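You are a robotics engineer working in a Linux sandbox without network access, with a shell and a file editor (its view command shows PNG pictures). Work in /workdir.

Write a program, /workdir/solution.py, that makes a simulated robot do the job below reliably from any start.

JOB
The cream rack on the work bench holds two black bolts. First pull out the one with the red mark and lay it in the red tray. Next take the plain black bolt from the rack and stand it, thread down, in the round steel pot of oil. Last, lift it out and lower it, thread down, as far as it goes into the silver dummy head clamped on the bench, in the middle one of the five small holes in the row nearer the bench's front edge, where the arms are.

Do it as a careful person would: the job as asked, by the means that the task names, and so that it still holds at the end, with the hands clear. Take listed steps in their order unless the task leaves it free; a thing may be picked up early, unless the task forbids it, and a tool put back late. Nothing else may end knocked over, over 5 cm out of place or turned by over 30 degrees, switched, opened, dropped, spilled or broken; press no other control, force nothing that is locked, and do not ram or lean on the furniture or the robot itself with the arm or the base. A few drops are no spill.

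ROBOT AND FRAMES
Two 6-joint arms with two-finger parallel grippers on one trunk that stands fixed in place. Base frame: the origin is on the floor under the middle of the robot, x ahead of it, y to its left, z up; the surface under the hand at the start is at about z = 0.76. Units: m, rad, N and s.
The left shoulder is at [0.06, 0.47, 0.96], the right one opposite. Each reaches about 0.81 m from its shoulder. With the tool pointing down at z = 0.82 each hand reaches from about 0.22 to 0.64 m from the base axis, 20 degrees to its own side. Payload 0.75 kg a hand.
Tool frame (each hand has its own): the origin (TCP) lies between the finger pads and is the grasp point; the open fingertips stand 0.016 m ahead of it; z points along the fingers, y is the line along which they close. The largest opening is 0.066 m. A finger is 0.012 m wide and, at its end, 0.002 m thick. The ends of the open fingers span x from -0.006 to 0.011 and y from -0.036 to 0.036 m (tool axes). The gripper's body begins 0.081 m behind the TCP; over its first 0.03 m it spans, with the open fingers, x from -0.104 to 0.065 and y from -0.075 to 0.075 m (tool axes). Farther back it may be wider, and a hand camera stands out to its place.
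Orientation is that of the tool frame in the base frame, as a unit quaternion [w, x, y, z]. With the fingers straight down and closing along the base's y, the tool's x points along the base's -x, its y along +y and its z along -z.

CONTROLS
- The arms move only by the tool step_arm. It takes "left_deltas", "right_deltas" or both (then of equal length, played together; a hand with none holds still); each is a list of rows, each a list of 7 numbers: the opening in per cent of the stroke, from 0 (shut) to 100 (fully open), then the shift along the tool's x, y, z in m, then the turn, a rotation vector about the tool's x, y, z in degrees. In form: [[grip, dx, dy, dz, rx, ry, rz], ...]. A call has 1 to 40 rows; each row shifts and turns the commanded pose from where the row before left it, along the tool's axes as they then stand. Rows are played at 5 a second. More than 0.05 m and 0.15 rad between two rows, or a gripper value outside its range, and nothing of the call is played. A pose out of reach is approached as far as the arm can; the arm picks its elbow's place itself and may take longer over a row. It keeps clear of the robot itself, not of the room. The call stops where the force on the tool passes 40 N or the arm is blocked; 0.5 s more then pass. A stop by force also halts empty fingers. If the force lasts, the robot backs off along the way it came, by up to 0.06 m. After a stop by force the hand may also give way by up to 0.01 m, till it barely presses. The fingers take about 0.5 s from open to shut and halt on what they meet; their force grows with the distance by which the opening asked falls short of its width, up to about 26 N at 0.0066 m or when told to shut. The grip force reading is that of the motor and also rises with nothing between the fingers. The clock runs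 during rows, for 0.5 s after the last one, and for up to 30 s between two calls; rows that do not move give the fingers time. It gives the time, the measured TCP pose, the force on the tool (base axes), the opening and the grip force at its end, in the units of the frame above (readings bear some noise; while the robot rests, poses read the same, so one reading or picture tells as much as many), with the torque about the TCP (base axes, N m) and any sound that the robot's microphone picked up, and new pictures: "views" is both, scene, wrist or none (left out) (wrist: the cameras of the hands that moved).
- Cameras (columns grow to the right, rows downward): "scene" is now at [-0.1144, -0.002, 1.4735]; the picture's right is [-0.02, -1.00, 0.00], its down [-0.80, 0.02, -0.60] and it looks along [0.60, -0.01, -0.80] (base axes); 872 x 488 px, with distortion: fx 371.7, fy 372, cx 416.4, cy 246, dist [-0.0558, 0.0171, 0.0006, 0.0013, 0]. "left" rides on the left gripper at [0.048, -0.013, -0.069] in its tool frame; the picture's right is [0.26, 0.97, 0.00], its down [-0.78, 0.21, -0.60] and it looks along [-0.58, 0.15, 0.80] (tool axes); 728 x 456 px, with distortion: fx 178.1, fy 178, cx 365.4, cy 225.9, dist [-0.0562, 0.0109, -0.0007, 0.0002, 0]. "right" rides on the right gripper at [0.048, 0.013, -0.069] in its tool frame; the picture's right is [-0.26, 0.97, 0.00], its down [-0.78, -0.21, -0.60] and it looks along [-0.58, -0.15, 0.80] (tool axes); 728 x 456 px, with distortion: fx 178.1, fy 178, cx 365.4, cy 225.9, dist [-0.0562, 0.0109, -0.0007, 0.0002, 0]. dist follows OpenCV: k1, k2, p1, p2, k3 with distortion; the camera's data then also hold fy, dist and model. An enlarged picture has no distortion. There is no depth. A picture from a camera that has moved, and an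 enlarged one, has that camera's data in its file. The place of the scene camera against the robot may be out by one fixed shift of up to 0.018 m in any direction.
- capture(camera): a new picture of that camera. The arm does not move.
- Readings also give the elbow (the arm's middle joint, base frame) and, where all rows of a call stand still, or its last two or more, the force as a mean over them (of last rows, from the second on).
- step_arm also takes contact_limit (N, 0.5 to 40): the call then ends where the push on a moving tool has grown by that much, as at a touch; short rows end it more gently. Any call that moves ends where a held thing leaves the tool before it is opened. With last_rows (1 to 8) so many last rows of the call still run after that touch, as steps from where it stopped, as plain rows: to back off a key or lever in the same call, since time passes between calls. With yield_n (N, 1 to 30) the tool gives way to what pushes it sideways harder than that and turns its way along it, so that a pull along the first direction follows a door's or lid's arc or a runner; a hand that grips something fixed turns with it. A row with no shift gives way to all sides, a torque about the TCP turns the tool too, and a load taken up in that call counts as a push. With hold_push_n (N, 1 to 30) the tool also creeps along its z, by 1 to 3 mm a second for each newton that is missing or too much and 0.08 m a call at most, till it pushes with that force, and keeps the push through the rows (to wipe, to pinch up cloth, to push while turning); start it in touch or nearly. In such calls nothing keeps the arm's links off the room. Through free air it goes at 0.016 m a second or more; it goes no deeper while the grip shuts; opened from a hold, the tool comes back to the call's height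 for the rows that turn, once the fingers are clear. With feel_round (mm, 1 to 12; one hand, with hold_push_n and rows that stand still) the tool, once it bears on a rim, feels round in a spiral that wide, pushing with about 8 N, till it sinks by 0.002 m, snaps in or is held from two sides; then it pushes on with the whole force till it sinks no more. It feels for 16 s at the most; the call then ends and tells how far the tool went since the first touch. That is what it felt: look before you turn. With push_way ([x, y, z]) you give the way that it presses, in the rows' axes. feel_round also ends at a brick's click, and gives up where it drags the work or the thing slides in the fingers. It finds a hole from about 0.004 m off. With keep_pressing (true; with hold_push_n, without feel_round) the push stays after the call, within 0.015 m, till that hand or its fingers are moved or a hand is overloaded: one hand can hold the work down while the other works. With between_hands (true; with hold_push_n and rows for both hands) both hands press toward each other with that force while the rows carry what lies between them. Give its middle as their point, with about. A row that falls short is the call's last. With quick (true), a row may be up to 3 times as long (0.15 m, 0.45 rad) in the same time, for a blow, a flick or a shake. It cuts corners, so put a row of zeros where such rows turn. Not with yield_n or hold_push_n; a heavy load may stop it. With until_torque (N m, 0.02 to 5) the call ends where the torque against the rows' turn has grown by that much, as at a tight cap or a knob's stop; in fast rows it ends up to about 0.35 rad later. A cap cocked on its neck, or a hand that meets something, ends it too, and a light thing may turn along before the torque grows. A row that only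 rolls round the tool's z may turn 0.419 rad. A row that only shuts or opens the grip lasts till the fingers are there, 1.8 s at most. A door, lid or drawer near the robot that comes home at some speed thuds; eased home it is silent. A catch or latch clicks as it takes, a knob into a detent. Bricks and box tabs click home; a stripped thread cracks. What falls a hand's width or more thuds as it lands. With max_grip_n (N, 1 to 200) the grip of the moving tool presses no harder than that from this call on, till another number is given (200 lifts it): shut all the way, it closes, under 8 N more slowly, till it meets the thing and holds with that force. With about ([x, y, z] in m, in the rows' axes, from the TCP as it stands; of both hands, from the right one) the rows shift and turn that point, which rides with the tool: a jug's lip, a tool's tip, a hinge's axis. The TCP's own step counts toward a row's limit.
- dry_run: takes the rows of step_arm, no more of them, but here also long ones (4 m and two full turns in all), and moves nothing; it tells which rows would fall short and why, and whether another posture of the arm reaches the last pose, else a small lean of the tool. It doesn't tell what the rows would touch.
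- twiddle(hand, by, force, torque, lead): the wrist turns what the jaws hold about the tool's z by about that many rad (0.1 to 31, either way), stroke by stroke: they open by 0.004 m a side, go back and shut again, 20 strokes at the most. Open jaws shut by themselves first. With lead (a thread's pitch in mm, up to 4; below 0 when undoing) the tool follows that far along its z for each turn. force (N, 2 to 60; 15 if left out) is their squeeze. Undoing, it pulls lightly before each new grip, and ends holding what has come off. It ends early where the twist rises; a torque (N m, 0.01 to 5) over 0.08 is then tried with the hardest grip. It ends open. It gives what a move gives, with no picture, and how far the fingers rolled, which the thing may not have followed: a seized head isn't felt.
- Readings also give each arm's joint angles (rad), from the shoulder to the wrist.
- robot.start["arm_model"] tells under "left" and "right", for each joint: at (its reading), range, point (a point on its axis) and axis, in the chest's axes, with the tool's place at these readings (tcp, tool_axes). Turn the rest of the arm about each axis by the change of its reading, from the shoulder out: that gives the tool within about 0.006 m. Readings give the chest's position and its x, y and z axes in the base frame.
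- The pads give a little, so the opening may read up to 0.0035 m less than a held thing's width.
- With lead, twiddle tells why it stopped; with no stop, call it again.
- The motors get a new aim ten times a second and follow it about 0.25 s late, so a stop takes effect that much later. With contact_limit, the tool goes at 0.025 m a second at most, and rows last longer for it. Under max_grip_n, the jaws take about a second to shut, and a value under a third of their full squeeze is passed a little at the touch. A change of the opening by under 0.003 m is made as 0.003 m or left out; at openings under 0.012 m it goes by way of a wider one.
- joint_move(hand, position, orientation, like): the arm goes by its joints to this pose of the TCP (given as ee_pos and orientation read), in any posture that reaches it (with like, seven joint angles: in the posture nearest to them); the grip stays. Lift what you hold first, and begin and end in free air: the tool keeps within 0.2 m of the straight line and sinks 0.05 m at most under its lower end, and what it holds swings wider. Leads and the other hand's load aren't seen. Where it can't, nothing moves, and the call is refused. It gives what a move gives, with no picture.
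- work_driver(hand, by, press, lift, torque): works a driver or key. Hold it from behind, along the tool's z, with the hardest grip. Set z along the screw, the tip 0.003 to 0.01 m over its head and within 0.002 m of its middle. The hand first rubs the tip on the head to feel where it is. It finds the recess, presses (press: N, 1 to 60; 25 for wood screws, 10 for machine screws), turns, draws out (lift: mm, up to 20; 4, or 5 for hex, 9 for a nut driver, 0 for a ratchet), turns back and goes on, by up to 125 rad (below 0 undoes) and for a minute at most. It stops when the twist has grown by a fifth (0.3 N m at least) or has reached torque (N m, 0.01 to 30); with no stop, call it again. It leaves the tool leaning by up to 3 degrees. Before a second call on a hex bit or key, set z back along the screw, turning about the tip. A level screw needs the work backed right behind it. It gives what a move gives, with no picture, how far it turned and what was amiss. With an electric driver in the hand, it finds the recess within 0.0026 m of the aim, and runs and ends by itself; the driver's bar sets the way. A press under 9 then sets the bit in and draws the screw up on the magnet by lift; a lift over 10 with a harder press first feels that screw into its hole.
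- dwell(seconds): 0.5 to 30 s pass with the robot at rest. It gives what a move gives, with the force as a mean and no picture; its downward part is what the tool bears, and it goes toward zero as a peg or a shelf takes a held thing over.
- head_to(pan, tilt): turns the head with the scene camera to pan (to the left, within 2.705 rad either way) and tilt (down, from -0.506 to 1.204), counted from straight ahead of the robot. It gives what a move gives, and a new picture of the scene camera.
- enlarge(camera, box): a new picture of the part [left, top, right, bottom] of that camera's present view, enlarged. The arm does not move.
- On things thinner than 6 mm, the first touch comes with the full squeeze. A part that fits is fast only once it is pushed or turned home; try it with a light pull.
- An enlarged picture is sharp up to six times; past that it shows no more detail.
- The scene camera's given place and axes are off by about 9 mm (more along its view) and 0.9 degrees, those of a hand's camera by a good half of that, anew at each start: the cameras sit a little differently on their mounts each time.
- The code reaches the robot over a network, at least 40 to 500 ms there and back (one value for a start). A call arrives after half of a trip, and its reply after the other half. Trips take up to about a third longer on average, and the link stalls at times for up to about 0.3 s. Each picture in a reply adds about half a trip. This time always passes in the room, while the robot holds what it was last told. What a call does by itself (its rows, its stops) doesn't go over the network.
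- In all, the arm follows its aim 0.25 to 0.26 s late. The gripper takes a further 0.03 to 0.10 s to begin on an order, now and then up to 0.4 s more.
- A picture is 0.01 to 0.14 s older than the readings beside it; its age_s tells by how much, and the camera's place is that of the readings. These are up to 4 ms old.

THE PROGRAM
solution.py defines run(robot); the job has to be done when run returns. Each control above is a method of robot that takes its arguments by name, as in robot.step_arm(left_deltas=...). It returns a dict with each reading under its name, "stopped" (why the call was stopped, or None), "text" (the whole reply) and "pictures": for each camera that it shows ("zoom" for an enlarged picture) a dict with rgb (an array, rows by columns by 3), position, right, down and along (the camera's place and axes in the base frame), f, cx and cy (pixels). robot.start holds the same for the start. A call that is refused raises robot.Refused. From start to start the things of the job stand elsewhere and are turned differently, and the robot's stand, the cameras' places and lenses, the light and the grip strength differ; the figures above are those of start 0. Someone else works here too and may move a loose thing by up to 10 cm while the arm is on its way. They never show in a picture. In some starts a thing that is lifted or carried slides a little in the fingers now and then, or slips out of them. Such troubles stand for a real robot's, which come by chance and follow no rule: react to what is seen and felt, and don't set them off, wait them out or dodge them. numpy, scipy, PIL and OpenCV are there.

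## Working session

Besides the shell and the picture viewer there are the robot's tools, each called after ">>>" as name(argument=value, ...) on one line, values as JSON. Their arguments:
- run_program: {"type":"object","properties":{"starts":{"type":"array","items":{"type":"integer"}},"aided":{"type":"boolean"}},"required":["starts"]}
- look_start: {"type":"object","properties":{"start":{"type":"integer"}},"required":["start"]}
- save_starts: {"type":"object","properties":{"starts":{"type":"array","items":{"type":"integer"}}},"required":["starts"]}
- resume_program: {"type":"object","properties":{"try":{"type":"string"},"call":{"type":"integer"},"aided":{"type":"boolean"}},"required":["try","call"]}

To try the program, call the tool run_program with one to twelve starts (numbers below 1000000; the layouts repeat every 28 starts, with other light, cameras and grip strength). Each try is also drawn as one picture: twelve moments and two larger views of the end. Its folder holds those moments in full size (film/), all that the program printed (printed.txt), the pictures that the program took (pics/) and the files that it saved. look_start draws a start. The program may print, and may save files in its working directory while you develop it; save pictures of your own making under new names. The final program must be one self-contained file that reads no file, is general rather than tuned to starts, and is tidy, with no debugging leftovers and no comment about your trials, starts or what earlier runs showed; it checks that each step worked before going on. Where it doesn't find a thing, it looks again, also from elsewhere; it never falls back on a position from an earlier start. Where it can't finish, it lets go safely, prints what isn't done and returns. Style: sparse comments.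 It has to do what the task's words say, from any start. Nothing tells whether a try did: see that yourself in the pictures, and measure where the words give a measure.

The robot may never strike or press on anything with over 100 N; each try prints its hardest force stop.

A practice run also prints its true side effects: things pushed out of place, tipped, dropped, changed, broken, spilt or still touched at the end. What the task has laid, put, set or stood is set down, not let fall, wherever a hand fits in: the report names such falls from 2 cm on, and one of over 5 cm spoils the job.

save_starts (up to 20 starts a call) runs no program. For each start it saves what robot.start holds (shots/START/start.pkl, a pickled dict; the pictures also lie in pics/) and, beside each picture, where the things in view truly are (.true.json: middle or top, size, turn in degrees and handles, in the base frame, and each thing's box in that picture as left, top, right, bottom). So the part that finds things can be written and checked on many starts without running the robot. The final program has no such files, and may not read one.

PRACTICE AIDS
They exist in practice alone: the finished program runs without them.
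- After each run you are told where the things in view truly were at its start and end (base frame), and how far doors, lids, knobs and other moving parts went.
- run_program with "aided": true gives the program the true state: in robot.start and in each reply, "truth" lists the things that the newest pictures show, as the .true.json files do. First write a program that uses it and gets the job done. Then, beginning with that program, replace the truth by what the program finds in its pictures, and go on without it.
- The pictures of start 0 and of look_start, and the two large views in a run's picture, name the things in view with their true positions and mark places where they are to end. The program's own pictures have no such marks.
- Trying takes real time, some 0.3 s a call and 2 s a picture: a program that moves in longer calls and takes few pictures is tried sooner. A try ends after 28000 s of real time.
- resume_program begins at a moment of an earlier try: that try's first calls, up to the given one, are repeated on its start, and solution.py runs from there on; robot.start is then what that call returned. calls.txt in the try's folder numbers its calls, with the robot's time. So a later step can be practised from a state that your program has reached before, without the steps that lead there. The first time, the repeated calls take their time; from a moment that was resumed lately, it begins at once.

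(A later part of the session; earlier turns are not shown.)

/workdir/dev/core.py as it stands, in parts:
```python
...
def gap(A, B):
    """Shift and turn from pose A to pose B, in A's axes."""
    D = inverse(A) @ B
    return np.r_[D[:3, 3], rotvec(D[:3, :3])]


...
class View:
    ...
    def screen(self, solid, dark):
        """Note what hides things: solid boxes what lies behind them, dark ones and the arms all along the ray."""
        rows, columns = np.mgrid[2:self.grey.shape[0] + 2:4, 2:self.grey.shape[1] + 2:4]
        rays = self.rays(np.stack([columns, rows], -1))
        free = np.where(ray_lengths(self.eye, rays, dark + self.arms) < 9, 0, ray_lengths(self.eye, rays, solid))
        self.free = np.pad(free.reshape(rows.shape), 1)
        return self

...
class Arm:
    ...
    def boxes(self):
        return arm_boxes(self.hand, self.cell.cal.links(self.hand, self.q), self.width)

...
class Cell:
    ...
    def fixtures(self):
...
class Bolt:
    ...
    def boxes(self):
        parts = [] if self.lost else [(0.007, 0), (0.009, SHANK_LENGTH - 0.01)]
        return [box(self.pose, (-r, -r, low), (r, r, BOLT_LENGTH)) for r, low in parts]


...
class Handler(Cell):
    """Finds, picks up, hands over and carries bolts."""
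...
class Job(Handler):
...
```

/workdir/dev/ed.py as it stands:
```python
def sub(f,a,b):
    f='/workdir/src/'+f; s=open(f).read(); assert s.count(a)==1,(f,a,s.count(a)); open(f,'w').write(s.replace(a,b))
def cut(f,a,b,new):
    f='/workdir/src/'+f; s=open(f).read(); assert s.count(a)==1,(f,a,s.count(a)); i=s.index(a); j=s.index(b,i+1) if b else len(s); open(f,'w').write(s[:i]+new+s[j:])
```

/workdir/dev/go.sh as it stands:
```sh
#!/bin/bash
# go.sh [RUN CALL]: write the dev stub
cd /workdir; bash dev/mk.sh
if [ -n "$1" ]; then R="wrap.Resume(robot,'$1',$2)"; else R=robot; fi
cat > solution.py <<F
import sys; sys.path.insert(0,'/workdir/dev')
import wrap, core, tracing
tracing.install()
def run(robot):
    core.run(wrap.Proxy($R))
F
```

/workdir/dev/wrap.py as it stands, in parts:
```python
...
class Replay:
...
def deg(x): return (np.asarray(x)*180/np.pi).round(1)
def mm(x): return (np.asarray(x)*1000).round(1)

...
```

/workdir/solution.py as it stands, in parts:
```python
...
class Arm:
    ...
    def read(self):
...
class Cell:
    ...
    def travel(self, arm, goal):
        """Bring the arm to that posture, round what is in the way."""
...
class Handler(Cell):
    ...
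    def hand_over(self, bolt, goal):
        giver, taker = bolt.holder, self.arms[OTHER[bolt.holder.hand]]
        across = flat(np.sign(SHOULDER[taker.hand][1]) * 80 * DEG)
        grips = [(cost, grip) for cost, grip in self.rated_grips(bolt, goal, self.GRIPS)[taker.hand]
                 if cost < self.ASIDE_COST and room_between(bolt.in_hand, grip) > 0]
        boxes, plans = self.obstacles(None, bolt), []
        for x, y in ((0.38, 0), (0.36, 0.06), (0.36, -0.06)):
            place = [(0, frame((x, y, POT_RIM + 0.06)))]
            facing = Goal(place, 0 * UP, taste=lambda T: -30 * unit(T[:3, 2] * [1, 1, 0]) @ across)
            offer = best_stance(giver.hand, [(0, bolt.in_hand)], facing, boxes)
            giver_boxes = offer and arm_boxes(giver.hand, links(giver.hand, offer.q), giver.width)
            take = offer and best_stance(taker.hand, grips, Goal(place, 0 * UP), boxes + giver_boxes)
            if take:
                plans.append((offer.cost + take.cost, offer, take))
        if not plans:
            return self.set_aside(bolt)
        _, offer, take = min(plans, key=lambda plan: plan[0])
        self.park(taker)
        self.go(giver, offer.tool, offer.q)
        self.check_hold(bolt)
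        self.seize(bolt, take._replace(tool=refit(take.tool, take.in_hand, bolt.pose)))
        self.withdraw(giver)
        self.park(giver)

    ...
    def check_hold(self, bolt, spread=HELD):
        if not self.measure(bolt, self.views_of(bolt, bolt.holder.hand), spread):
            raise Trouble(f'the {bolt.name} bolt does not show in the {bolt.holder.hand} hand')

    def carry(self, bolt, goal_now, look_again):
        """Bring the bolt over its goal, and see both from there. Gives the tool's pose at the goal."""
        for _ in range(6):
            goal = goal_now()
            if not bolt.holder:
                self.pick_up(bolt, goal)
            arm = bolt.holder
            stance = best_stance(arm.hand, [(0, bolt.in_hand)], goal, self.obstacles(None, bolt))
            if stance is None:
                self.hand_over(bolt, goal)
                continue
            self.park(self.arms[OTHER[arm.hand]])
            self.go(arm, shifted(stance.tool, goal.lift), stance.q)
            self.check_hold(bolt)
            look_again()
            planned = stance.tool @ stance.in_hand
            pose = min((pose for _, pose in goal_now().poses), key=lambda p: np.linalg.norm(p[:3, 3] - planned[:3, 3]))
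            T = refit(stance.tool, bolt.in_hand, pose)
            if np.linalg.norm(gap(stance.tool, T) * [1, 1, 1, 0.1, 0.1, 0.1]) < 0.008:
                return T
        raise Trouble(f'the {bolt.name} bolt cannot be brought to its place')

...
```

View /workdir/tmp/m.png

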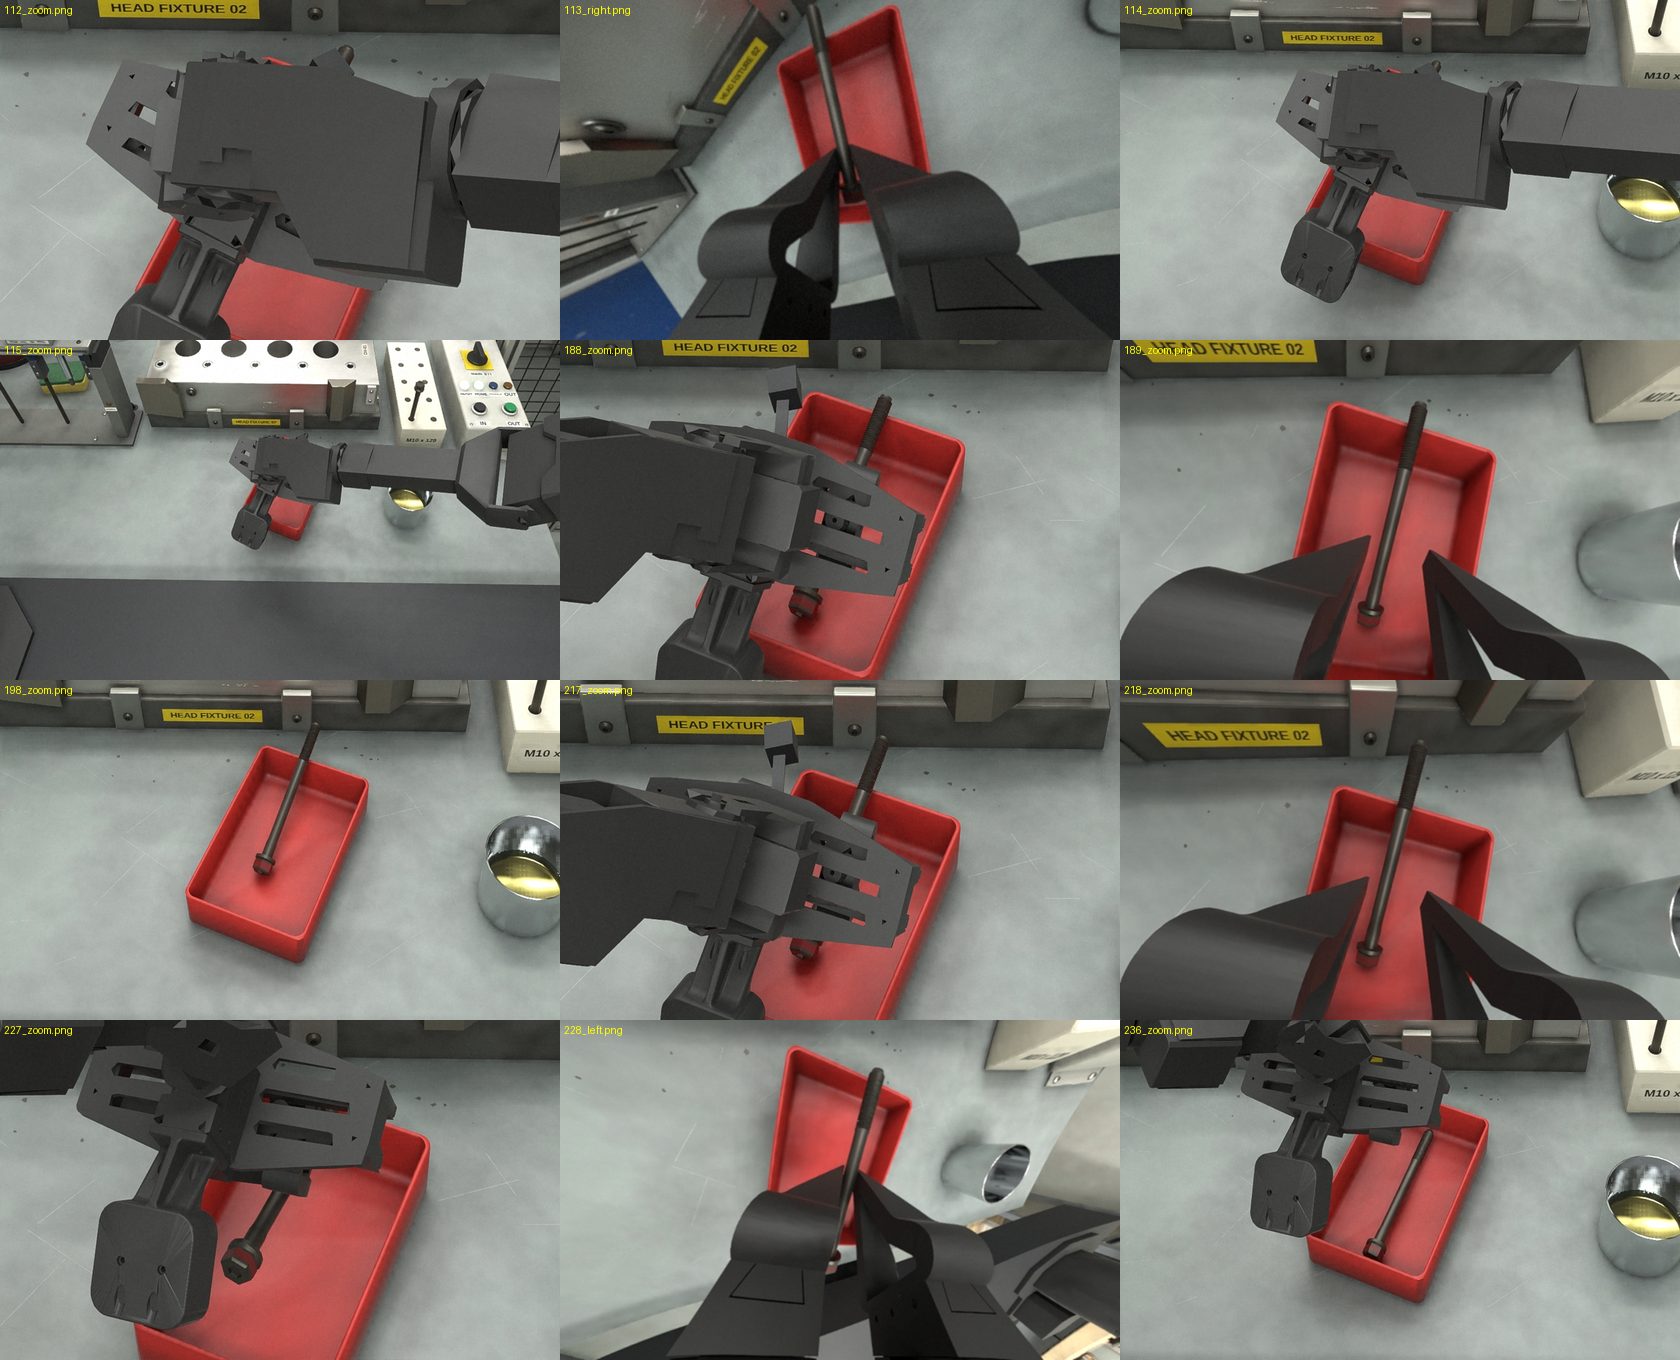

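```bash
cd /workdir && cat dev/wrap.py dev/tracing.py dev/mk.sh dev/final.sh; ls dev tmp | head -120; ls runs | tail -40
```

```text
import sys, pickle, time, numpy as np
class Proxy:
    def __init__(s, robot):
        s._r=robot; s.start=robot.start; s.Refused=robot.Refused; s.n=0
        s.f=open('calls.pkl','wb'); pickle.dump(robot.start,s.f); s.last=robot.start
    def __getattr__(s,name):
        def call(**k):
            try: r=getattr(s._r,name)(**k)
            except s.Refused as e:
                pickle.dump((name,k,('refused',str(e))),s.f); s.f.flush(); log('REFUSED',name,e); raise
            s.n+=1; pickle.dump((name,k,r),s.f); s.f.flush(); s.last=r
            if r.get('stopped'): log('STOP #%d'%s.n,name,r['stopped'])
            return r
        return call
_log=None
def log(*a):
    global _log
    if _log is None: _log=open('log.txt','w',buffering=1)
    print(*a,file=_log)
np.set_printoptions(suppress=True,linewidth=200,precision=4)
def load(run):
    f=open(f'/workdir/runs/{run}/calls.pkl','rb'); out=[]
    try:
        while True: out.append(pickle.load(f))
    except EOFError: pass
    return out[0],out[1:]
class Replay:
    class Refused(Exception): pass
    def __init__(s,run):
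        s.start,s.calls=load(run); s.n=0
    def __getattr__(s,name):
        def call(**k):
            n,kk,r=s.calls[s.n]
            assert n==name,(s.n,n,name)
            if isinstance(r,tuple): s.calls.pop(s.n); raise s.Refused(r[1])
            s.n+=1; s.last=r
            return r
        return call

class Resume:
    """Replays the first n calls of a run, then goes on live."""
    def __init__(s,robot,run,n):
        s.rep=Replay(run); s.start=s.rep.start; s.Refused=s.rep.Refused=robot.Refused; s.robot=robot; s.upto=n
    def __getattr__(s,name):
        return getattr(s.rep if s.rep.n<s.upto else s.robot,name)
def deg(x): return (np.asarray(x)*180/np.pi).round(1)
def mm(x): return (np.asarray(x)*1000).round(1)

class Dropper(Proxy):
    """Dev only: opens the holding hand for a moment during a carry, as a slip would."""
    part=None
    def step_arm(s,**k):
        key=next(x for x in k if x.endswith('_deltas')); rows=k[key]
        if s.part is not None:
            i=max(0,min(int(s.part*len(rows)),len(rows)-4)); s.part=None
            k=dict(k); k[key]=[[45 if i<=n<i+3 else 0,*r[1:]] for n,r in enumerate(rows)]
            log('DROP at call',s.n+1,key,i,len(rows))
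        return Proxy.__getattr__(s,'step_arm')(**k)
"""Dev only: logs what the job does, against the truth where there is one."""
import core, wrap, traceback, time
from core import *
from wrap import log, mm, deg
def grip_height(g): return inverse(g)[2,3]
def truth(c,b):
    t=getattr(c,'_truth',{}).get('red-marked reject bolt' if b.name.startswith('red') else 'head bolt')
    return '' if not t else 'truth(#%d) %s tilt %s'%(t[0],mm(t[1]['centre']),t[1]['tilt'])
def hook(cls,name,after,before=None):
    f=getattr(cls,name)
    def g(self,*a,**k):
        if before: before(self,*a,**k)
        r=f(self,*a,**k)
        if after: after(self,r,*a,**k)
        return r
    setattr(cls,name,g)
def N(c): return '#%d'%c.robot.n
def bs(b): return '%s centre %s tilt %s'%(b.name,mm(apply(b.pose,0.071*UP)),str(deg(np.arccos(np.clip(b.pose[2,2],-1,1))))+' '+str(deg(b.pose[:2,2])))+(' grip h %s slant %s ahead %s y %s'%(mm(grip_height(b.in_hand)),deg(np.arcsin(-b.in_hand[2,2])),mm(apply(b.in_hand,grip_height(b.in_hand)*UP)[2]),mm(b.in_hand[1,3])) if b.holder else '')
def install(M=core):
    def seen(c,r,*a,**k):
        c.__dict__.setdefault('_truth',{}).update({x['name']:(c.robot.n,x) for x in c.robot.last.get('truth',[])})
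    hook(M.Cell,'look',seen)
    def mv(tag):
        def f(a,r,T,*x,**k):
            s=''
            if a.held: s='tip miss %s'%mm(apply(a.tool,a.held.in_hand[:3,3])-apply(T,a.held.in_hand[:3,3]))
            log(N(a.cell),'  ',tag,a.hand,mm(a.tool[:3,3]),'miss',mm(a.tool[:3,3]-T[:3,3]),deg(rotvec(a.tool[:3,:3]@T[:3,:3].T)),s,'F',np.round(a.cell.reply[a.hand+'_contact_force']),r or '')
        return f
    hook(M.Arm,'glide',mv('glide')); hook(M.Arm,'ease',mv('ease'))
    hook(M.Arm,'grip',lambda a,r,o,**k:log(N(a.cell),'  grip',a.hand,o,'->',a.width))
    hook(M.Cell,'travel',lambda c,r,a,q:log(N(c),'  travel',a.hand,deg(a.q).round(),mm(a.tool[:3,3]).round()))
    hook(M.Cell,'learn',lambda c,r,v:log(N(c),'  learn',v.camera,r) if not r or c.bolts else None)
    hook(M.Handler,'measure',lambda c,r,b,*a,**k:log(N(c),'measure',r,np.round(M.measure_bolt.last,1),bs(b),truth(c,b)))
    def dump(c,bolt,views,spread):
        import pickle,copy
        vs=[copy.copy(v) for v in views]
        for v in vs: v.__dict__.pop('tones',None)
        t=getattr(c,'_truth',{}).get('red-marked reject bolt' if bolt.name.startswith('red') else 'head bolt')
        with open('probs.pkl','ab') as f: pickle.dump(dict(n=c.robot.n,views=vs,prior=bolt.pose,held=bool(bolt.holder),spread=spread,truth=t),f)
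    hook(M.Handler,'measure',None,dump)
    hook(M.Handler,'seize',lambda c,r,b,s:log(N(c),'seized',bs(b)),lambda c,b,s:log(N(c),'seize',s.hand,'cost %.1f'%s.cost,'h',mm(grip_height(s.in_hand)),'slant',deg(np.arcsin(-s.in_hand[2,2])),'az',deg(np.arctan2(s.tool[1,2],s.tool[0,2])),deg(s.q).round()))
    hook(M.Job,'find',lambda c,r,n:log(N(c),'found',n,mm(getattr(c,n)[:2,3]),deg(np.arctan2(getattr(c,n)[1,0],getattr(c,n)[0,0])),[(x[0],x[1]['centre'],x[1]['yaw']) for k,x in c._truth.items() if k in ('red parts tray','steel oil pot') and n in k]))
    hook(M.Job,'find_bolts',lambda c,r:log(N(c),'bolts',[bs(b) for b in c.bolts.values()],'places',c.cal.x[:8]))
    for n in ('hand_over','pick_up','lay_in_tray','stand_in_pot','set_in_head'):
        hook(M.Job,n,None,lambda c,*a,n=n:log(N(c),'==',n,'t',c.reply['t']))
    fr=M.fit_fallen
    def g(views,*a):
        r=fr(views,*a); log('  fit_fallen',[v.camera for v in views],np.round(M.fit_fallen.last,1),None if r is None else mm(apply(r,BOLT_ENDS)).round().tolist()); return r
    M.fit_fallen=g
    hook(M.Handler,'search',lambda c,r,b:log(N(c),'searched',bs(b),truth(c,b)),lambda c,b:log(N(c),'== search',bs(b)))
    br=M.band_redness
    def f(*a): r=br(*a); log('redness',round(float(r),2)); return r
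    M.band_redness=f
    init=M.Trouble.__init__
    def tr(self,*a): init(self,*a); log('TROUBLE',*a) if 'out of reach' not in a[0] else None
    M.Trouble.__init__=tr
def drops(step,part,M=core):
    todo=[step]
    for n in ('lay_in_tray','stand_in_pot','set_in_head'):
        hook(M.Job,n,None,lambda c,*a,n=n:setattr(c,'_step',n))
    def arm(c,a,q):
        if a.held and todo and c._step==step: todo.pop(); c.robot.part=part
    hook(M.Cell,'travel',None,arm)
#!/bin/bash
cd /workdir; cat src/[a-z]_*.py > dev/core.py
#!/bin/bash
cd /workdir; cat src/[a-z]_*.py | grep -v '\.last = ' > solution.py
python -c "import ast;ast.parse(open('solution.py').read())"; wc -l solution.py; awk 'length>130{print FILENAME": "FNR": "length}' solution.py
dev:
__pycache__
aside.sh
base.py
core.py
core_old.py
drop.sh
e1.py
e2.py
e3.py
e4.py
e5.py
e6.py
ed.py
final.sh
go.sh
mk.sh
mont.py
mp.py
pnp.py
post.py
pot.sh
potx.py
rel.py
tracing.py
wrap.py

tmp:
004_start0.pkl
004_start28.pkl
a1.py
a1.txt
ba.py
cal_022_start2.pkl
cal_022_start5.pkl
cal_022_start6.pkl
cal_022_start7.pkl
cal_023_start10.pkl
cal_023_start11.pkl
cal_023_start12.pkl
cal_023_start13.pkl
cal_023_start8.pkl
cal_023_start9.pkl
cal_024_start10.pkl
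cal_024_start14.pkl
cal_024_start15.pkl
cal_024_start16.pkl
cal_024_start17.pkl
cal_024_start9.pkl
cal_028_start21.pkl
cal_029_start18.pkl
cal_029_start21.pkl
cal_029_start22.pkl
cal_029_start23.pkl
cal_029_start24.pkl
cal_029_start25.pkl
draw.py
em.py
fallback_032.py
fallback_038.py
fallback_050.py
flow_out.txt
g5.txt
k1.py
lag.pkl
lag.py
log.txt
m.png
m2.png
meas.py
p5.pkl
p67.pkl
plan.py
potlog.py
pots.py
potviews.pkl
probs.pkl
r1.py
shots.pkl
src_before_tidy
t1.py
t2.py
t3.py
t4.py
t5.py
t6.py
t7.py
t8.py
t_ax.py
t_ax2.py
t_bolt.py
t_fit.py
t_flip.py
t_flow.py
t_grab.py
t_ho.py
t_ho2.py
t_ho3.py
t_hole.py
t_lean.py
t_learn.py
t_learn2.py
t_lvl.py
t_p.py
t_patch.py
t_pot2.py
t_pot3.py
t_pot4.py
t_pot5.py
t_pot6.py
t_q.py
t_reach.py
t_reg.py
t_rel.py
t_rel2.py
t_rel3.py
t_search.py
t_st.py
t_tri.py
t_tri2.py
039_start204
039_start513
039_start822
040_start1
040_start204
040_start513
040_start822
041_start822
042_start822
043_start822
044_start822
045_start513
046_start513
047_start513
047_start822
048_start822
049_start2001
049_start2038
049_start2075
049_start2112
049_start2149
049_start2186
049_start2223
049_start2260
049_start2297
049_start2334
049_start2371
049_start2408
050_start3001
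050_start3044
050_start3087
050_start3130
050_start3173
050_start3216
050_start3259
050_start3302
050_start3345
050_start3388
050_start3431
050_start3474
```

```bash
cd /workdir && cat > tmp/t_hf.py <<'E'
import sys; sys.path.insert(0,'/workdir/dev')
import wrap, core, numpy as np, pickle
from core import *
from wrap import mm, deg
run=sys.argv[1]
rep=wrap.Replay(run)
last={}
vo=Handler.views_of
def views_of(self,bolt,*h):
    r=vo(self,bolt,*h); last['v']=r; last['b']=bolt; last['n']=rep.n; return r
Handler.views_of=views_of
f0=Job.find
def find(self,name):
    f0(self,name)
    if 'v' in last and len(last['v'])>1 and rep.n-last['n']<2:
        view=last['v'][1]
        bolts=[p for b in self.bolts.values() for p in b.boxes()]
        got={'tray':find_tray,'pot':find_pot}[name](view.screen(self.fixtures(),bolts))
        T=getattr(self,name)
        print(run,rep.n,name,view.camera,'f',view.f[0].round(),None if got is None else (mm(got[:2,3]-T[:2,3]),deg(gap(T,got)[5])),flush=True)
        if name=='pot': sys.exit()
Job.find=find
core.run(rep)
E
nproc; ls runs | grep 049_ | OMP_NUM_THREADS=1 xargs -P 4 -n 1 timeout 550 python3 tmp/t_hf.py 2>&1 | tail -50
```

```text
2
049_start2001 91 tray right f 221.0 None
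049_start2038 110 tray left f 178.0 None
049_start2112 108 tray left f 178.0 None
049_start2075 109 tray left f 178.0 None
049_start2001 117 pot right f 178.0 (array([-3.8,  1.6]), np.float64(0.0))
049_start2038 137 pot right f 178.0 None
049_start2112 136 pot right f 209.0 None
049_start2075 137 pot right f 178.0 None
049_start2149 94 tray right f 221.0 None
049_start2260 91 tray right f 211.0 (array([-24.1,  92.1]), np.float64(-13.8))
049_start2149 123 pot right f 178.0 None
049_start2223 90 tray right f 225.0 None
049_start2223 96 tray right f 238.0 None
049_start2186 126 pot right f 178.0 None
049_start2260 117 pot right f 178.0 None
049_start2223 121 pot right f 178.0 None
049_start2297 91 tray right f 217.0 None
049_start2371 91 tray right f 214.0 None
049_start2334 91 tray right f 217.0 None
049_start2297 117 pot right f 178.0 None
049_start2408 91 tray right f 214.0 None
049_start2371 117 pot right f 178.0 None
049_start2334 118 pot right f 178.0 None
049_start2408 117 pot right f 178.0 None
```

```bash
cd /workdir && python3 - <<'E'
import sys; sys.path.insert(0,'dev')
from ed import sub
import glob
f=[x for x in glob.glob('src/*.py') if 'def carry' in open(x).read()][0].split('/')[-1]
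sub(f,"""            self.check_hold(bolt)
            look_again()
""","""            above = arm.q
            look_again()
            if np.abs(arm.q - above).max() > 0.05:  # the arm had to clear the view
                self.travel(arm, above)
            self.check_hold(bolt)
""")
E
bash dev/go.sh; cat solution.py
```

```text
import sys; sys.path.insert(0,'/workdir/dev')
import wrap, core, tracing
tracing.install()
def run(robot):
    core.run(wrap.Proxy(robot))
```

>>> run_program(starts=[3474], aided=true)

```text
start 3474: the program ran to its end; ended at 408 s after 188 calls; force stops 0; side effects: none; picture: runs/051_start3474/film.png
truly, at the start (base frame, m): red-marked reject bolt middle [0.55, -0.262, 0.837], turned 48.0 degrees; reject tray top [0.375, 0.022, 0.764], turned 158.0 degrees; head bolt middle [0.5, -0.218, 0.837], turned -90.0 degrees; steel oil pot middle [0.343, -0.192, 0.79], turned 7.0 degrees; red parts tray middle [0.375, 0.022, 0.78], turned 158.0 degrees; dummy head on the bench middle [0.63, 0.083, 0.843], turned -90.0 degrees; black run-in button middle [0.515, -0.353, 0.836], slid to -0.0 (shut 0.0, open 0.004); green run-out button middle [0.515, -0.413, 0.836], slid to -0.0 (shut 0.0, open 0.004); right seat foot middle [0.52, 0.441, 0.89], slid to -0.0 (shut 0.0, open 0.003)
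truly, at the end (base frame, m): red-marked reject bolt middle [0.379, 0.027, 0.771], turned -114.0 degrees; reject tray top [0.375, 0.022, 0.764], turned 158.0 degrees; head bolt middle [0.582, 0.096, 0.843], turned -45.0 degrees; steel oil pot middle [0.343, -0.192, 0.79], turned 7.0 degrees; probe tool zero button middle [0.518, 0.453, 1.016], slid to -0.0 (shut 0.0, open 0.004); probe tool slide switch middle [0.518, 0.497, 1.016], slid to 0.0 (shut 0.0, open 0.012); right seat foot middle [0.52, 0.441, 0.89], slid to -0.0 (shut 0.0, open 0.003); multi-probe tool middle [0.531, 0.585, 0.973], turned -90.0 degrees; green run-out button middle [0.515, -0.413, 0.836], slid to -0.0 (shut 0.0, open 0.004); fifth probe middle [0.52, 0.393, 0.845], slid to -0.0 (shut 0.0, open 0.014); black run-in button middle [0.515, -0.353, 0.836], slid to -0.0 (shut 0.0, open 0.004); fourth probe middle [0.52, 0.489, 0.845], slid to -0.0 (shut 0.0, open 0.014); third probe middle [0.52, 0.585, 0.845], slid to -0.0 (shut 0.0, open 0.014); second probe middle [0.52, 0.681, 0.845], slid to -0.0 (shut 0.0, open 0.014); main switch middle [0.655, -0.383, 0.844], turned to 90.0 degrees (shut 0.0, open 90.0); left seat foot middle [0.52, 0.729, 0.89], slid to -0.0 (shut 0.0, open 0.003)
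truly, parts that move: black run-in button slides from 0 (shut) to 4 (open) mm: -0 at the start, -0 to -0 on the way, -0 at the end; green run-out button slides from 0 (shut) to 4 (open) mm: -0 at the start, -0 to -0 on the way, -0 at the end; right seat foot slides from 0 (shut) to 3 (open) mm: -0 at the start, -0 to -0 on the way, -0 at the end; main switch turns from 0 (shut) to 90 (open) degrees: 90 at the start, 90 to 90 on the way, 90 at the end; fourth probe slides from 0 (shut) to 14 (open) mm: -0 at the start, -0 to -0 on the way, -0 at the end; third probe slides from 0 (shut) to 14 (open) mm: -0 at the start, -0 to -0 on the way, -0 at the end; second probe slides from 0 (shut) to 14 (open) mm: -0 at the start, -0 to -0 on the way, -0 at the end; probe tool zero button slides from 0 (shut) to 4 (open) mm: -0 at the start, -0 to -0 on the way, -0 at the end
Done
```

```bash
cd /workdir && grep -n -A45 '== lay_in_tray' runs/051_start3474/log.txt | cut -c1-260
```

```text
24:#74 == lay_in_tray t 126.5
25-#74 == pick_up t 126.5
26-#74 seize right cost 7.9 h 96.1 slant 35.0 az 40.0 [ 14.  25. 114. -62. -24.  44.]
27-#75   grip right 0.028 -> 0.028
28-#77   travel right [ 11.  16. 122. -65. -25.  53.] [ 519. -300.  892.]
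29-#80 measure True [17.5 30. ] red-marked centre [ 551.4 -272.9  836.9] tilt 0.2 [-0.2 -0.1] truth(#80) [ 550. -262.  837.] tilt 0
30-#81    ease right [ 524.8 -294.7  884.9] miss [-0.1  0.4  0.1] [0.2 0.1 0. ]  F [-13.  -5.   4.] 
31-#82    glide right [ 549.8 -273.6  862.5] miss [-0.2  0.4  0.5] [ 0.1 -0.1  0.1]  F [-13.  -5.   5.] 
32-#83   grip right 0 -> 0.0088
33-#83 seized red-marked centre [ 551.5 -273.1  836.9] tilt 0.2 [-0.2 -0. ] grip h 96.4 slant 35.0 ahead 1.1 y 0.0
34-#84    glide right [ 550.8 -275.8  941.8] miss [ 0.4 -1.9 -2.4] [-0.3  0.4 -0.1] tip miss [-0.3 -2.3 -2.4] F [-0. -0. -9.] 
35-#87   travel right [ 68.  47.  63. -29.  65. -69.] [360.  22. 838.]
36-#91   travel right [ 12. -29. 111.   0.  89.  -0.] [ 291. -430. 1097.]
37-#93 found tray [381.3  14. ] -22.3 [(89, [0.375, 0.022, 0.78], 158.0)]
38-#95   travel right [ 68.  47.  63. -28.  65. -69.] [358.  22. 840.]
39-#98 measure True [ 8.7 16. ] red-marked centre [382.7  12.4 835.6] tilt 81.7 [-52.6  21.2] grip h 97.8 slant 36.9 ahead 1.2 y 0.7 truth(#98) [376.  23. 836.] tilt 83
40-#99    ease right [357.7  22.9 827.2] miss [-1.4 -0.4 -1.5] [-0.2  0.5  0. ] tip miss [-1.5 -0.4 -2.2] F [2. 5. 4.] 
41-#100    glide right [358.7  23.6 788.6] miss [-0.5  0.3 -0.2] [0.2 0.1 0.1] tip miss [-0.4  0.5 -0.4] F [1. 2. 5.] 
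42-#101   grip right 0.018 -> 0.0177
43-#102    glide right [330.5  26.2 833.8] miss [-1.7 -0.3  3.2] [ 0.1 -0.   0.1]  F [ 9. 24. -6.] 
44-#103    glide right [329.4  26.4 875.6] miss [-1.2  0.2  1.8] [-0.1  0.5  0.3]  F [ 1.  4. -8.] 
45-#107   travel right [ 12. -29. 111.   0.  89.  -0.] [ 292. -432. 1096.]
46-#109 found tray [381.3  14. ] -22.3 [(105, [0.375, 0.022, 0.78], 158.0)]
47-#112 measure True [23.5 48. ] red-marked centre [384.6  19.6 771.1] tilt 88.1 [-52.6  22.7] truth(#112) [379.  27. 771.] tilt 88
48-#112 == stand_in_pot t 243.6
49-#112 == pick_up t 243.6
50-#112 seize right cost 1.8 h 81.0 slant 30.0 az 50.0 [ 18.  27. 121. -52. -36.  29.]
51-#113   grip right 0.028 -> 0.0278
52-#115   travel right [ 14.  18. 129. -54. -37.  36.] [ 475. -264.  873.]
53-#118 measure True [17.1 30. ] plain centre [ 502.2 -228.2  837.3] tilt 0.3 [-0.3  0.1] truth(#118) [ 500. -218.  837.] tilt 0
54-#119    ease right [ 477.4 -256.6  864.9] miss [-1.3 -0.6 -2.3] [0.3 0.3 0.1]  F [-12.  -5.   5.] 
55-#120    glide right [ 500.6 -229.6  848.1] miss [-0.4 -0.2  0.7] [-0.2 -0.1  0.1]  F [-12.  -7.   6.] 
56-#121   grip right 0 -> 0.0085
57-#121 seized plain centre [ 502.3 -228.3  837.3] tilt 0.6 [-0.5  0.2] grip h 81.9 slant 30.0 ahead 1.4 y 0.0
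58-#122    glide right [ 501.1 -230.7  925. ] miss [-0.1 -1.2 -5.2] [-0.5  0.4 -0.2] tip miss [-0.6 -1.9 -5.3] F [ -1.  -2. -11.] 
59-#124   travel right [ 30.  -4. 143. -56. -29.  45.] [ 347. -202.  936.]
60-#125 found pot [ 345.5 -201.7] 0.0 [(125, [0.343, -0.192, 0.79], 7.0)]
61-#128 measure True [19. 31.] plain centre [ 347.  -200.   922.5] tilt 1.1 [-0.5 -1. ] grip h 84.0 slant 31.0 ahead 1.9 y 1.0 truth(#128) [ 344. -192.  924.] tilt 1
62-#129    glide right [ 346.1 -202.2  874.4] miss [0.8 2.  1.4] [ 0.3 -0.2  0.1] tip miss [1.  2.4 1.4] F [2. 3. 8.] 
63-#130    ease right [ 344.7 -204.1  859.8] miss [-0.7  0.1 -0.2] [-0.1  0.2 -0. ] tip miss [-0.9 -0.1 -0.2] F [-8. -8.  7.] 
64-#133 measure True [12.4 26. ] plain centre [ 345.1 -201.8  847. ] tilt 0.4 [-0.3  0.3] grip h 84.1 slant 31.0 ahead 1.7 y 0.2 truth(#133) [ 343. -194.  849.] tilt 0
65-#134    glide right [ 345.8 -204.1  846. ] miss [ 0.4 -0.3 -0. ] [-0.1 -0.1  0.2] tip miss [ 0.6 -0.4 -0. ] F [-9. -4.  8.] 
66-#135   grip right 0.017 -> 0.0168
67-#137   grip right 0.028 -> 0.0278
68-#138    glide right [ 325.4 -239.8  871.5] miss [-0.8  0.8 -1.6] [ 0.1 -0.2  0.3]  F [ 10.   6. -13.] 
69-#139 found pot [ 344.4 -200.9] 0.0 [(139, [0.343, -0.192, 0.79], 7.0)]
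```

```bash
cd /workdir && bash dev/final.sh && grep -n '.\{121,\}' solution.py; python3 -m pyflakes solution.py 2>&1 | head; grep -n 'open(\|pickle\|truth\|\.last\b\|print(' solution.py; sed -n 454,577p solution.py
```

```text
1817 solution.py
python3.13: No module named pyflakes
1799:                print(f'Trouble: {trouble}')
1815:            print('Not done:', '; '.join(list(steps)[count:]))
1817:    print('Done')
# ---------------------------------------------------------------- calibration

class Calibration:
    """A Kalman filter over the places of the head and the rack and the flaws of arms and cameras."""

    # Shift and tilt of the base, joint offsets, sag under load, link lengths, camera mount.
    ARM_SPREAD = np.r_[[0.003] * 3, [0.25 * DEG] * 2, np.array([0.7, 0.7, 1, 2, 2, 2]) * DEG,
                       np.array([0.05, 0.2, 0.3]) * DEG, [0.001] * 3, [0.004] * 3, [0.5 * DEG] * 3]
    PART = {'head': slice(0, 4), 'rack': slice(4, 8), 'scene': slice(8, 17),
            'right': slice(17, 40), 'left': slice(40, 63)}
    JITTER = np.r_[[0.0003] * 3, [0.05 * DEG] * 3]

    def __init__(self):
        spread = np.r_[0.03, 0.03, 0.0003, 3 * DEG, 0.03, 0.03, 0.0003, 3 * DEG,
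                       [0.007] * 3, [0.8 * DEG] * 3, [0.01] * 3, self.ARM_SPREAD, self.ARM_SPREAD]
        self.x = np.zeros(len(spread))
        self.cov = np.diag(spread ** 2)

    def place(self, name, x=None):
        four = (self.x if x is None else x)[self.PART[name]]
        return frame(four[:3], turn(four[3] * UP))

    def holes(self, x=None):
        return np.vstack([np.c_[apply(self.place(name, x), holes[:, :3]), holes[:, 3]]
                          for name, holes in HOLES.items()])

    def joint_errors(self, hand, q, flaws):
        errors = flaws[5:11].copy()
        errors[[1, 2, 4]] += flaws[11:14] * gravity_load(hand, q)[[1, 2, 4]]
        return errors

    def links(self, hand, q, x=None):
        """True frames of the arm whose joints read q."""
        flaws = (self.x if x is None else x)[self.PART[hand]]
        base = frame(SHOULDER[hand] + flaws[:3], turn([*flaws[3:5], 0])) @ frame(-SHOULDER[hand])
        return [base @ T for T in links(hand, q + self.joint_errors(hand, q, flaws), flaws[14:17])]

    def joints_for(self, hand, T, near):
        """Joint readings at which the tool truly is at T."""
        aim, q = T, near
        for _ in range(3):
            errors = self.joint_errors(hand, q, self.x[self.PART[hand]])
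            q = posture_near(hand, aim, q + errors, 0)
            if q is None:
                raise Trouble('a pose is out of reach')
            q = q - errors
            aim = T @ inverse(self.links(hand, q)[2]) @ aim
        return q

    def camera(self, camera, reading, q, x=None):
        flaws = (self.x if x is None else x)[self.PART[camera]]
        if camera == 'scene':
            return shifted(reading @ nudge(flaws[:6]), flaws[6:])
        return self.links(camera, q, x)[2] @ inverse(forward(camera, q)) @ reading @ nudge(flaws[17:])

    def learn(self, view, q):
        """Fit the view's pose to the holes that it shows. Tells whether it showed enough of them."""
        before = self.camera(view.camera, view.reading, q)
        mean = np.r_[self.x[:8], np.zeros(6)]
        G = slopes(lambda x: np.r_[x[:8], gap(before, self.camera(view.camera, view.reading, q, x))], self.x)
        cov = G @ self.cov @ G.T + np.diag(np.r_[np.zeros(8), self.JITTER ** 2])
        root = np.linalg.cholesky(cov)

        def fit(misses, start):
            def residuals(w):
                z = mean + root @ w
                e = misses(self.holes(z), before @ nudge(z[8:]))
                return np.r_[np.sign(e) * np.sqrt(2 * np.log1p(e * e / 2)), w]
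            result = least_squares(residuals, start, x_scale='jac', max_nfev=30)
            view.pose = before @ nudge((mean + root @ result.x)[8:])
            return result

        view.pose = before
        holes = self.holes()
        shown = np.flatnonzero(view.shows(holes[:, :3]))
        if len(shown) < 3:
            return False
        spread = slopes(lambda z: unit(apply(inverse(before @ nudge(z[8:])), self.holes(z)[shown, :3])).ravel(), mean)
        doubt = 3 * np.linalg.norm((spread @ root).reshape(len(shown), -1), axis=1).max()
        w = np.zeros(14)
        if doubt * view.f[0] > 4:
            hit, pixels = match_spots(view, holes[shown], min(doubt + 0.02, 0.2))
            if len(hit) < 3:
                return False
            for noise in (0.03 * view.f[0], 0.006 * view.f[0]):
                w = fit(lambda h, T: (view.project(h[shown[hit], :3], T) - pixels).ravel() / noise, w).x
        for reach in (2.5, 1.5):
            owner, spoke, pixels, normals, noise = hole_edges(view, self.holes(mean + root @ w), reach)
            if len(owner) < 30 or len(set(owner)) < 3:
                view.pose = before
                return False

            def rim_misses(holes, T):
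                off = ((view.project(holes[owner, :3] + spoke, T) - pixels) * normals).sum(1)
                return (off - np.clip(off, -1.5, 1.5).mean()) / noise  # blur shifts all rims alike

            result = fit(rim_misses, w)
            w = result.x
        if np.median(np.abs(result.fun[:-14])) > 0.7 or np.abs(w).max() > 7:
            view.pose = before
            return False
        gain = self.cov @ G.T @ np.linalg.inv(root).T
        self.x = self.x + gain @ w
        self.cov = self.cov - gain @ (np.eye(14) - np.linalg.inv(result.jac.T @ result.jac)) @ gain.T
        return True


def hole_edges(view, holes, reach):
    """Measured points on the holes' rims, each with its hole and its offset from that hole's middle."""
    holes_shown = np.flatnonzero(view.shows(holes[:, :3], -40))
    counts = np.where(holes[holes_shown, 3] > 0.01, 32, 12)
    owner = np.repeat(holes_shown, counts)
    angle = np.concatenate([np.linspace(0, 2 * np.pi, n, endpoint=False) for n in counts])
    spoke = holes[owner, 3:] * flat(angle)
    pixels = view.project(holes[owner, :3] + spoke)
    tangents = view.project(holes[owner, :3] + holes[owner, 3:] * flat(angle + 0.01)) - pixels
    normals = unit(np.c_[-tangents[:, 1], tangents[:, 0]] + 1e-12)
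    scale = view.scale(holes[owner, :3])
    offset, height = brightening_edges(view.grey, pixels, normals, reach * max(1, 0.0006 * np.median(scale)))
    good = (height > 25) & view.sees(holes[owner, :3] + spoke + 0.004 * UP)
    pixels = pixels + offset[:, None] * normals
    return owner[good], spoke[good], pixels[good], normals[good], np.hypot(0.4, 0.00025 * scale[good])
```

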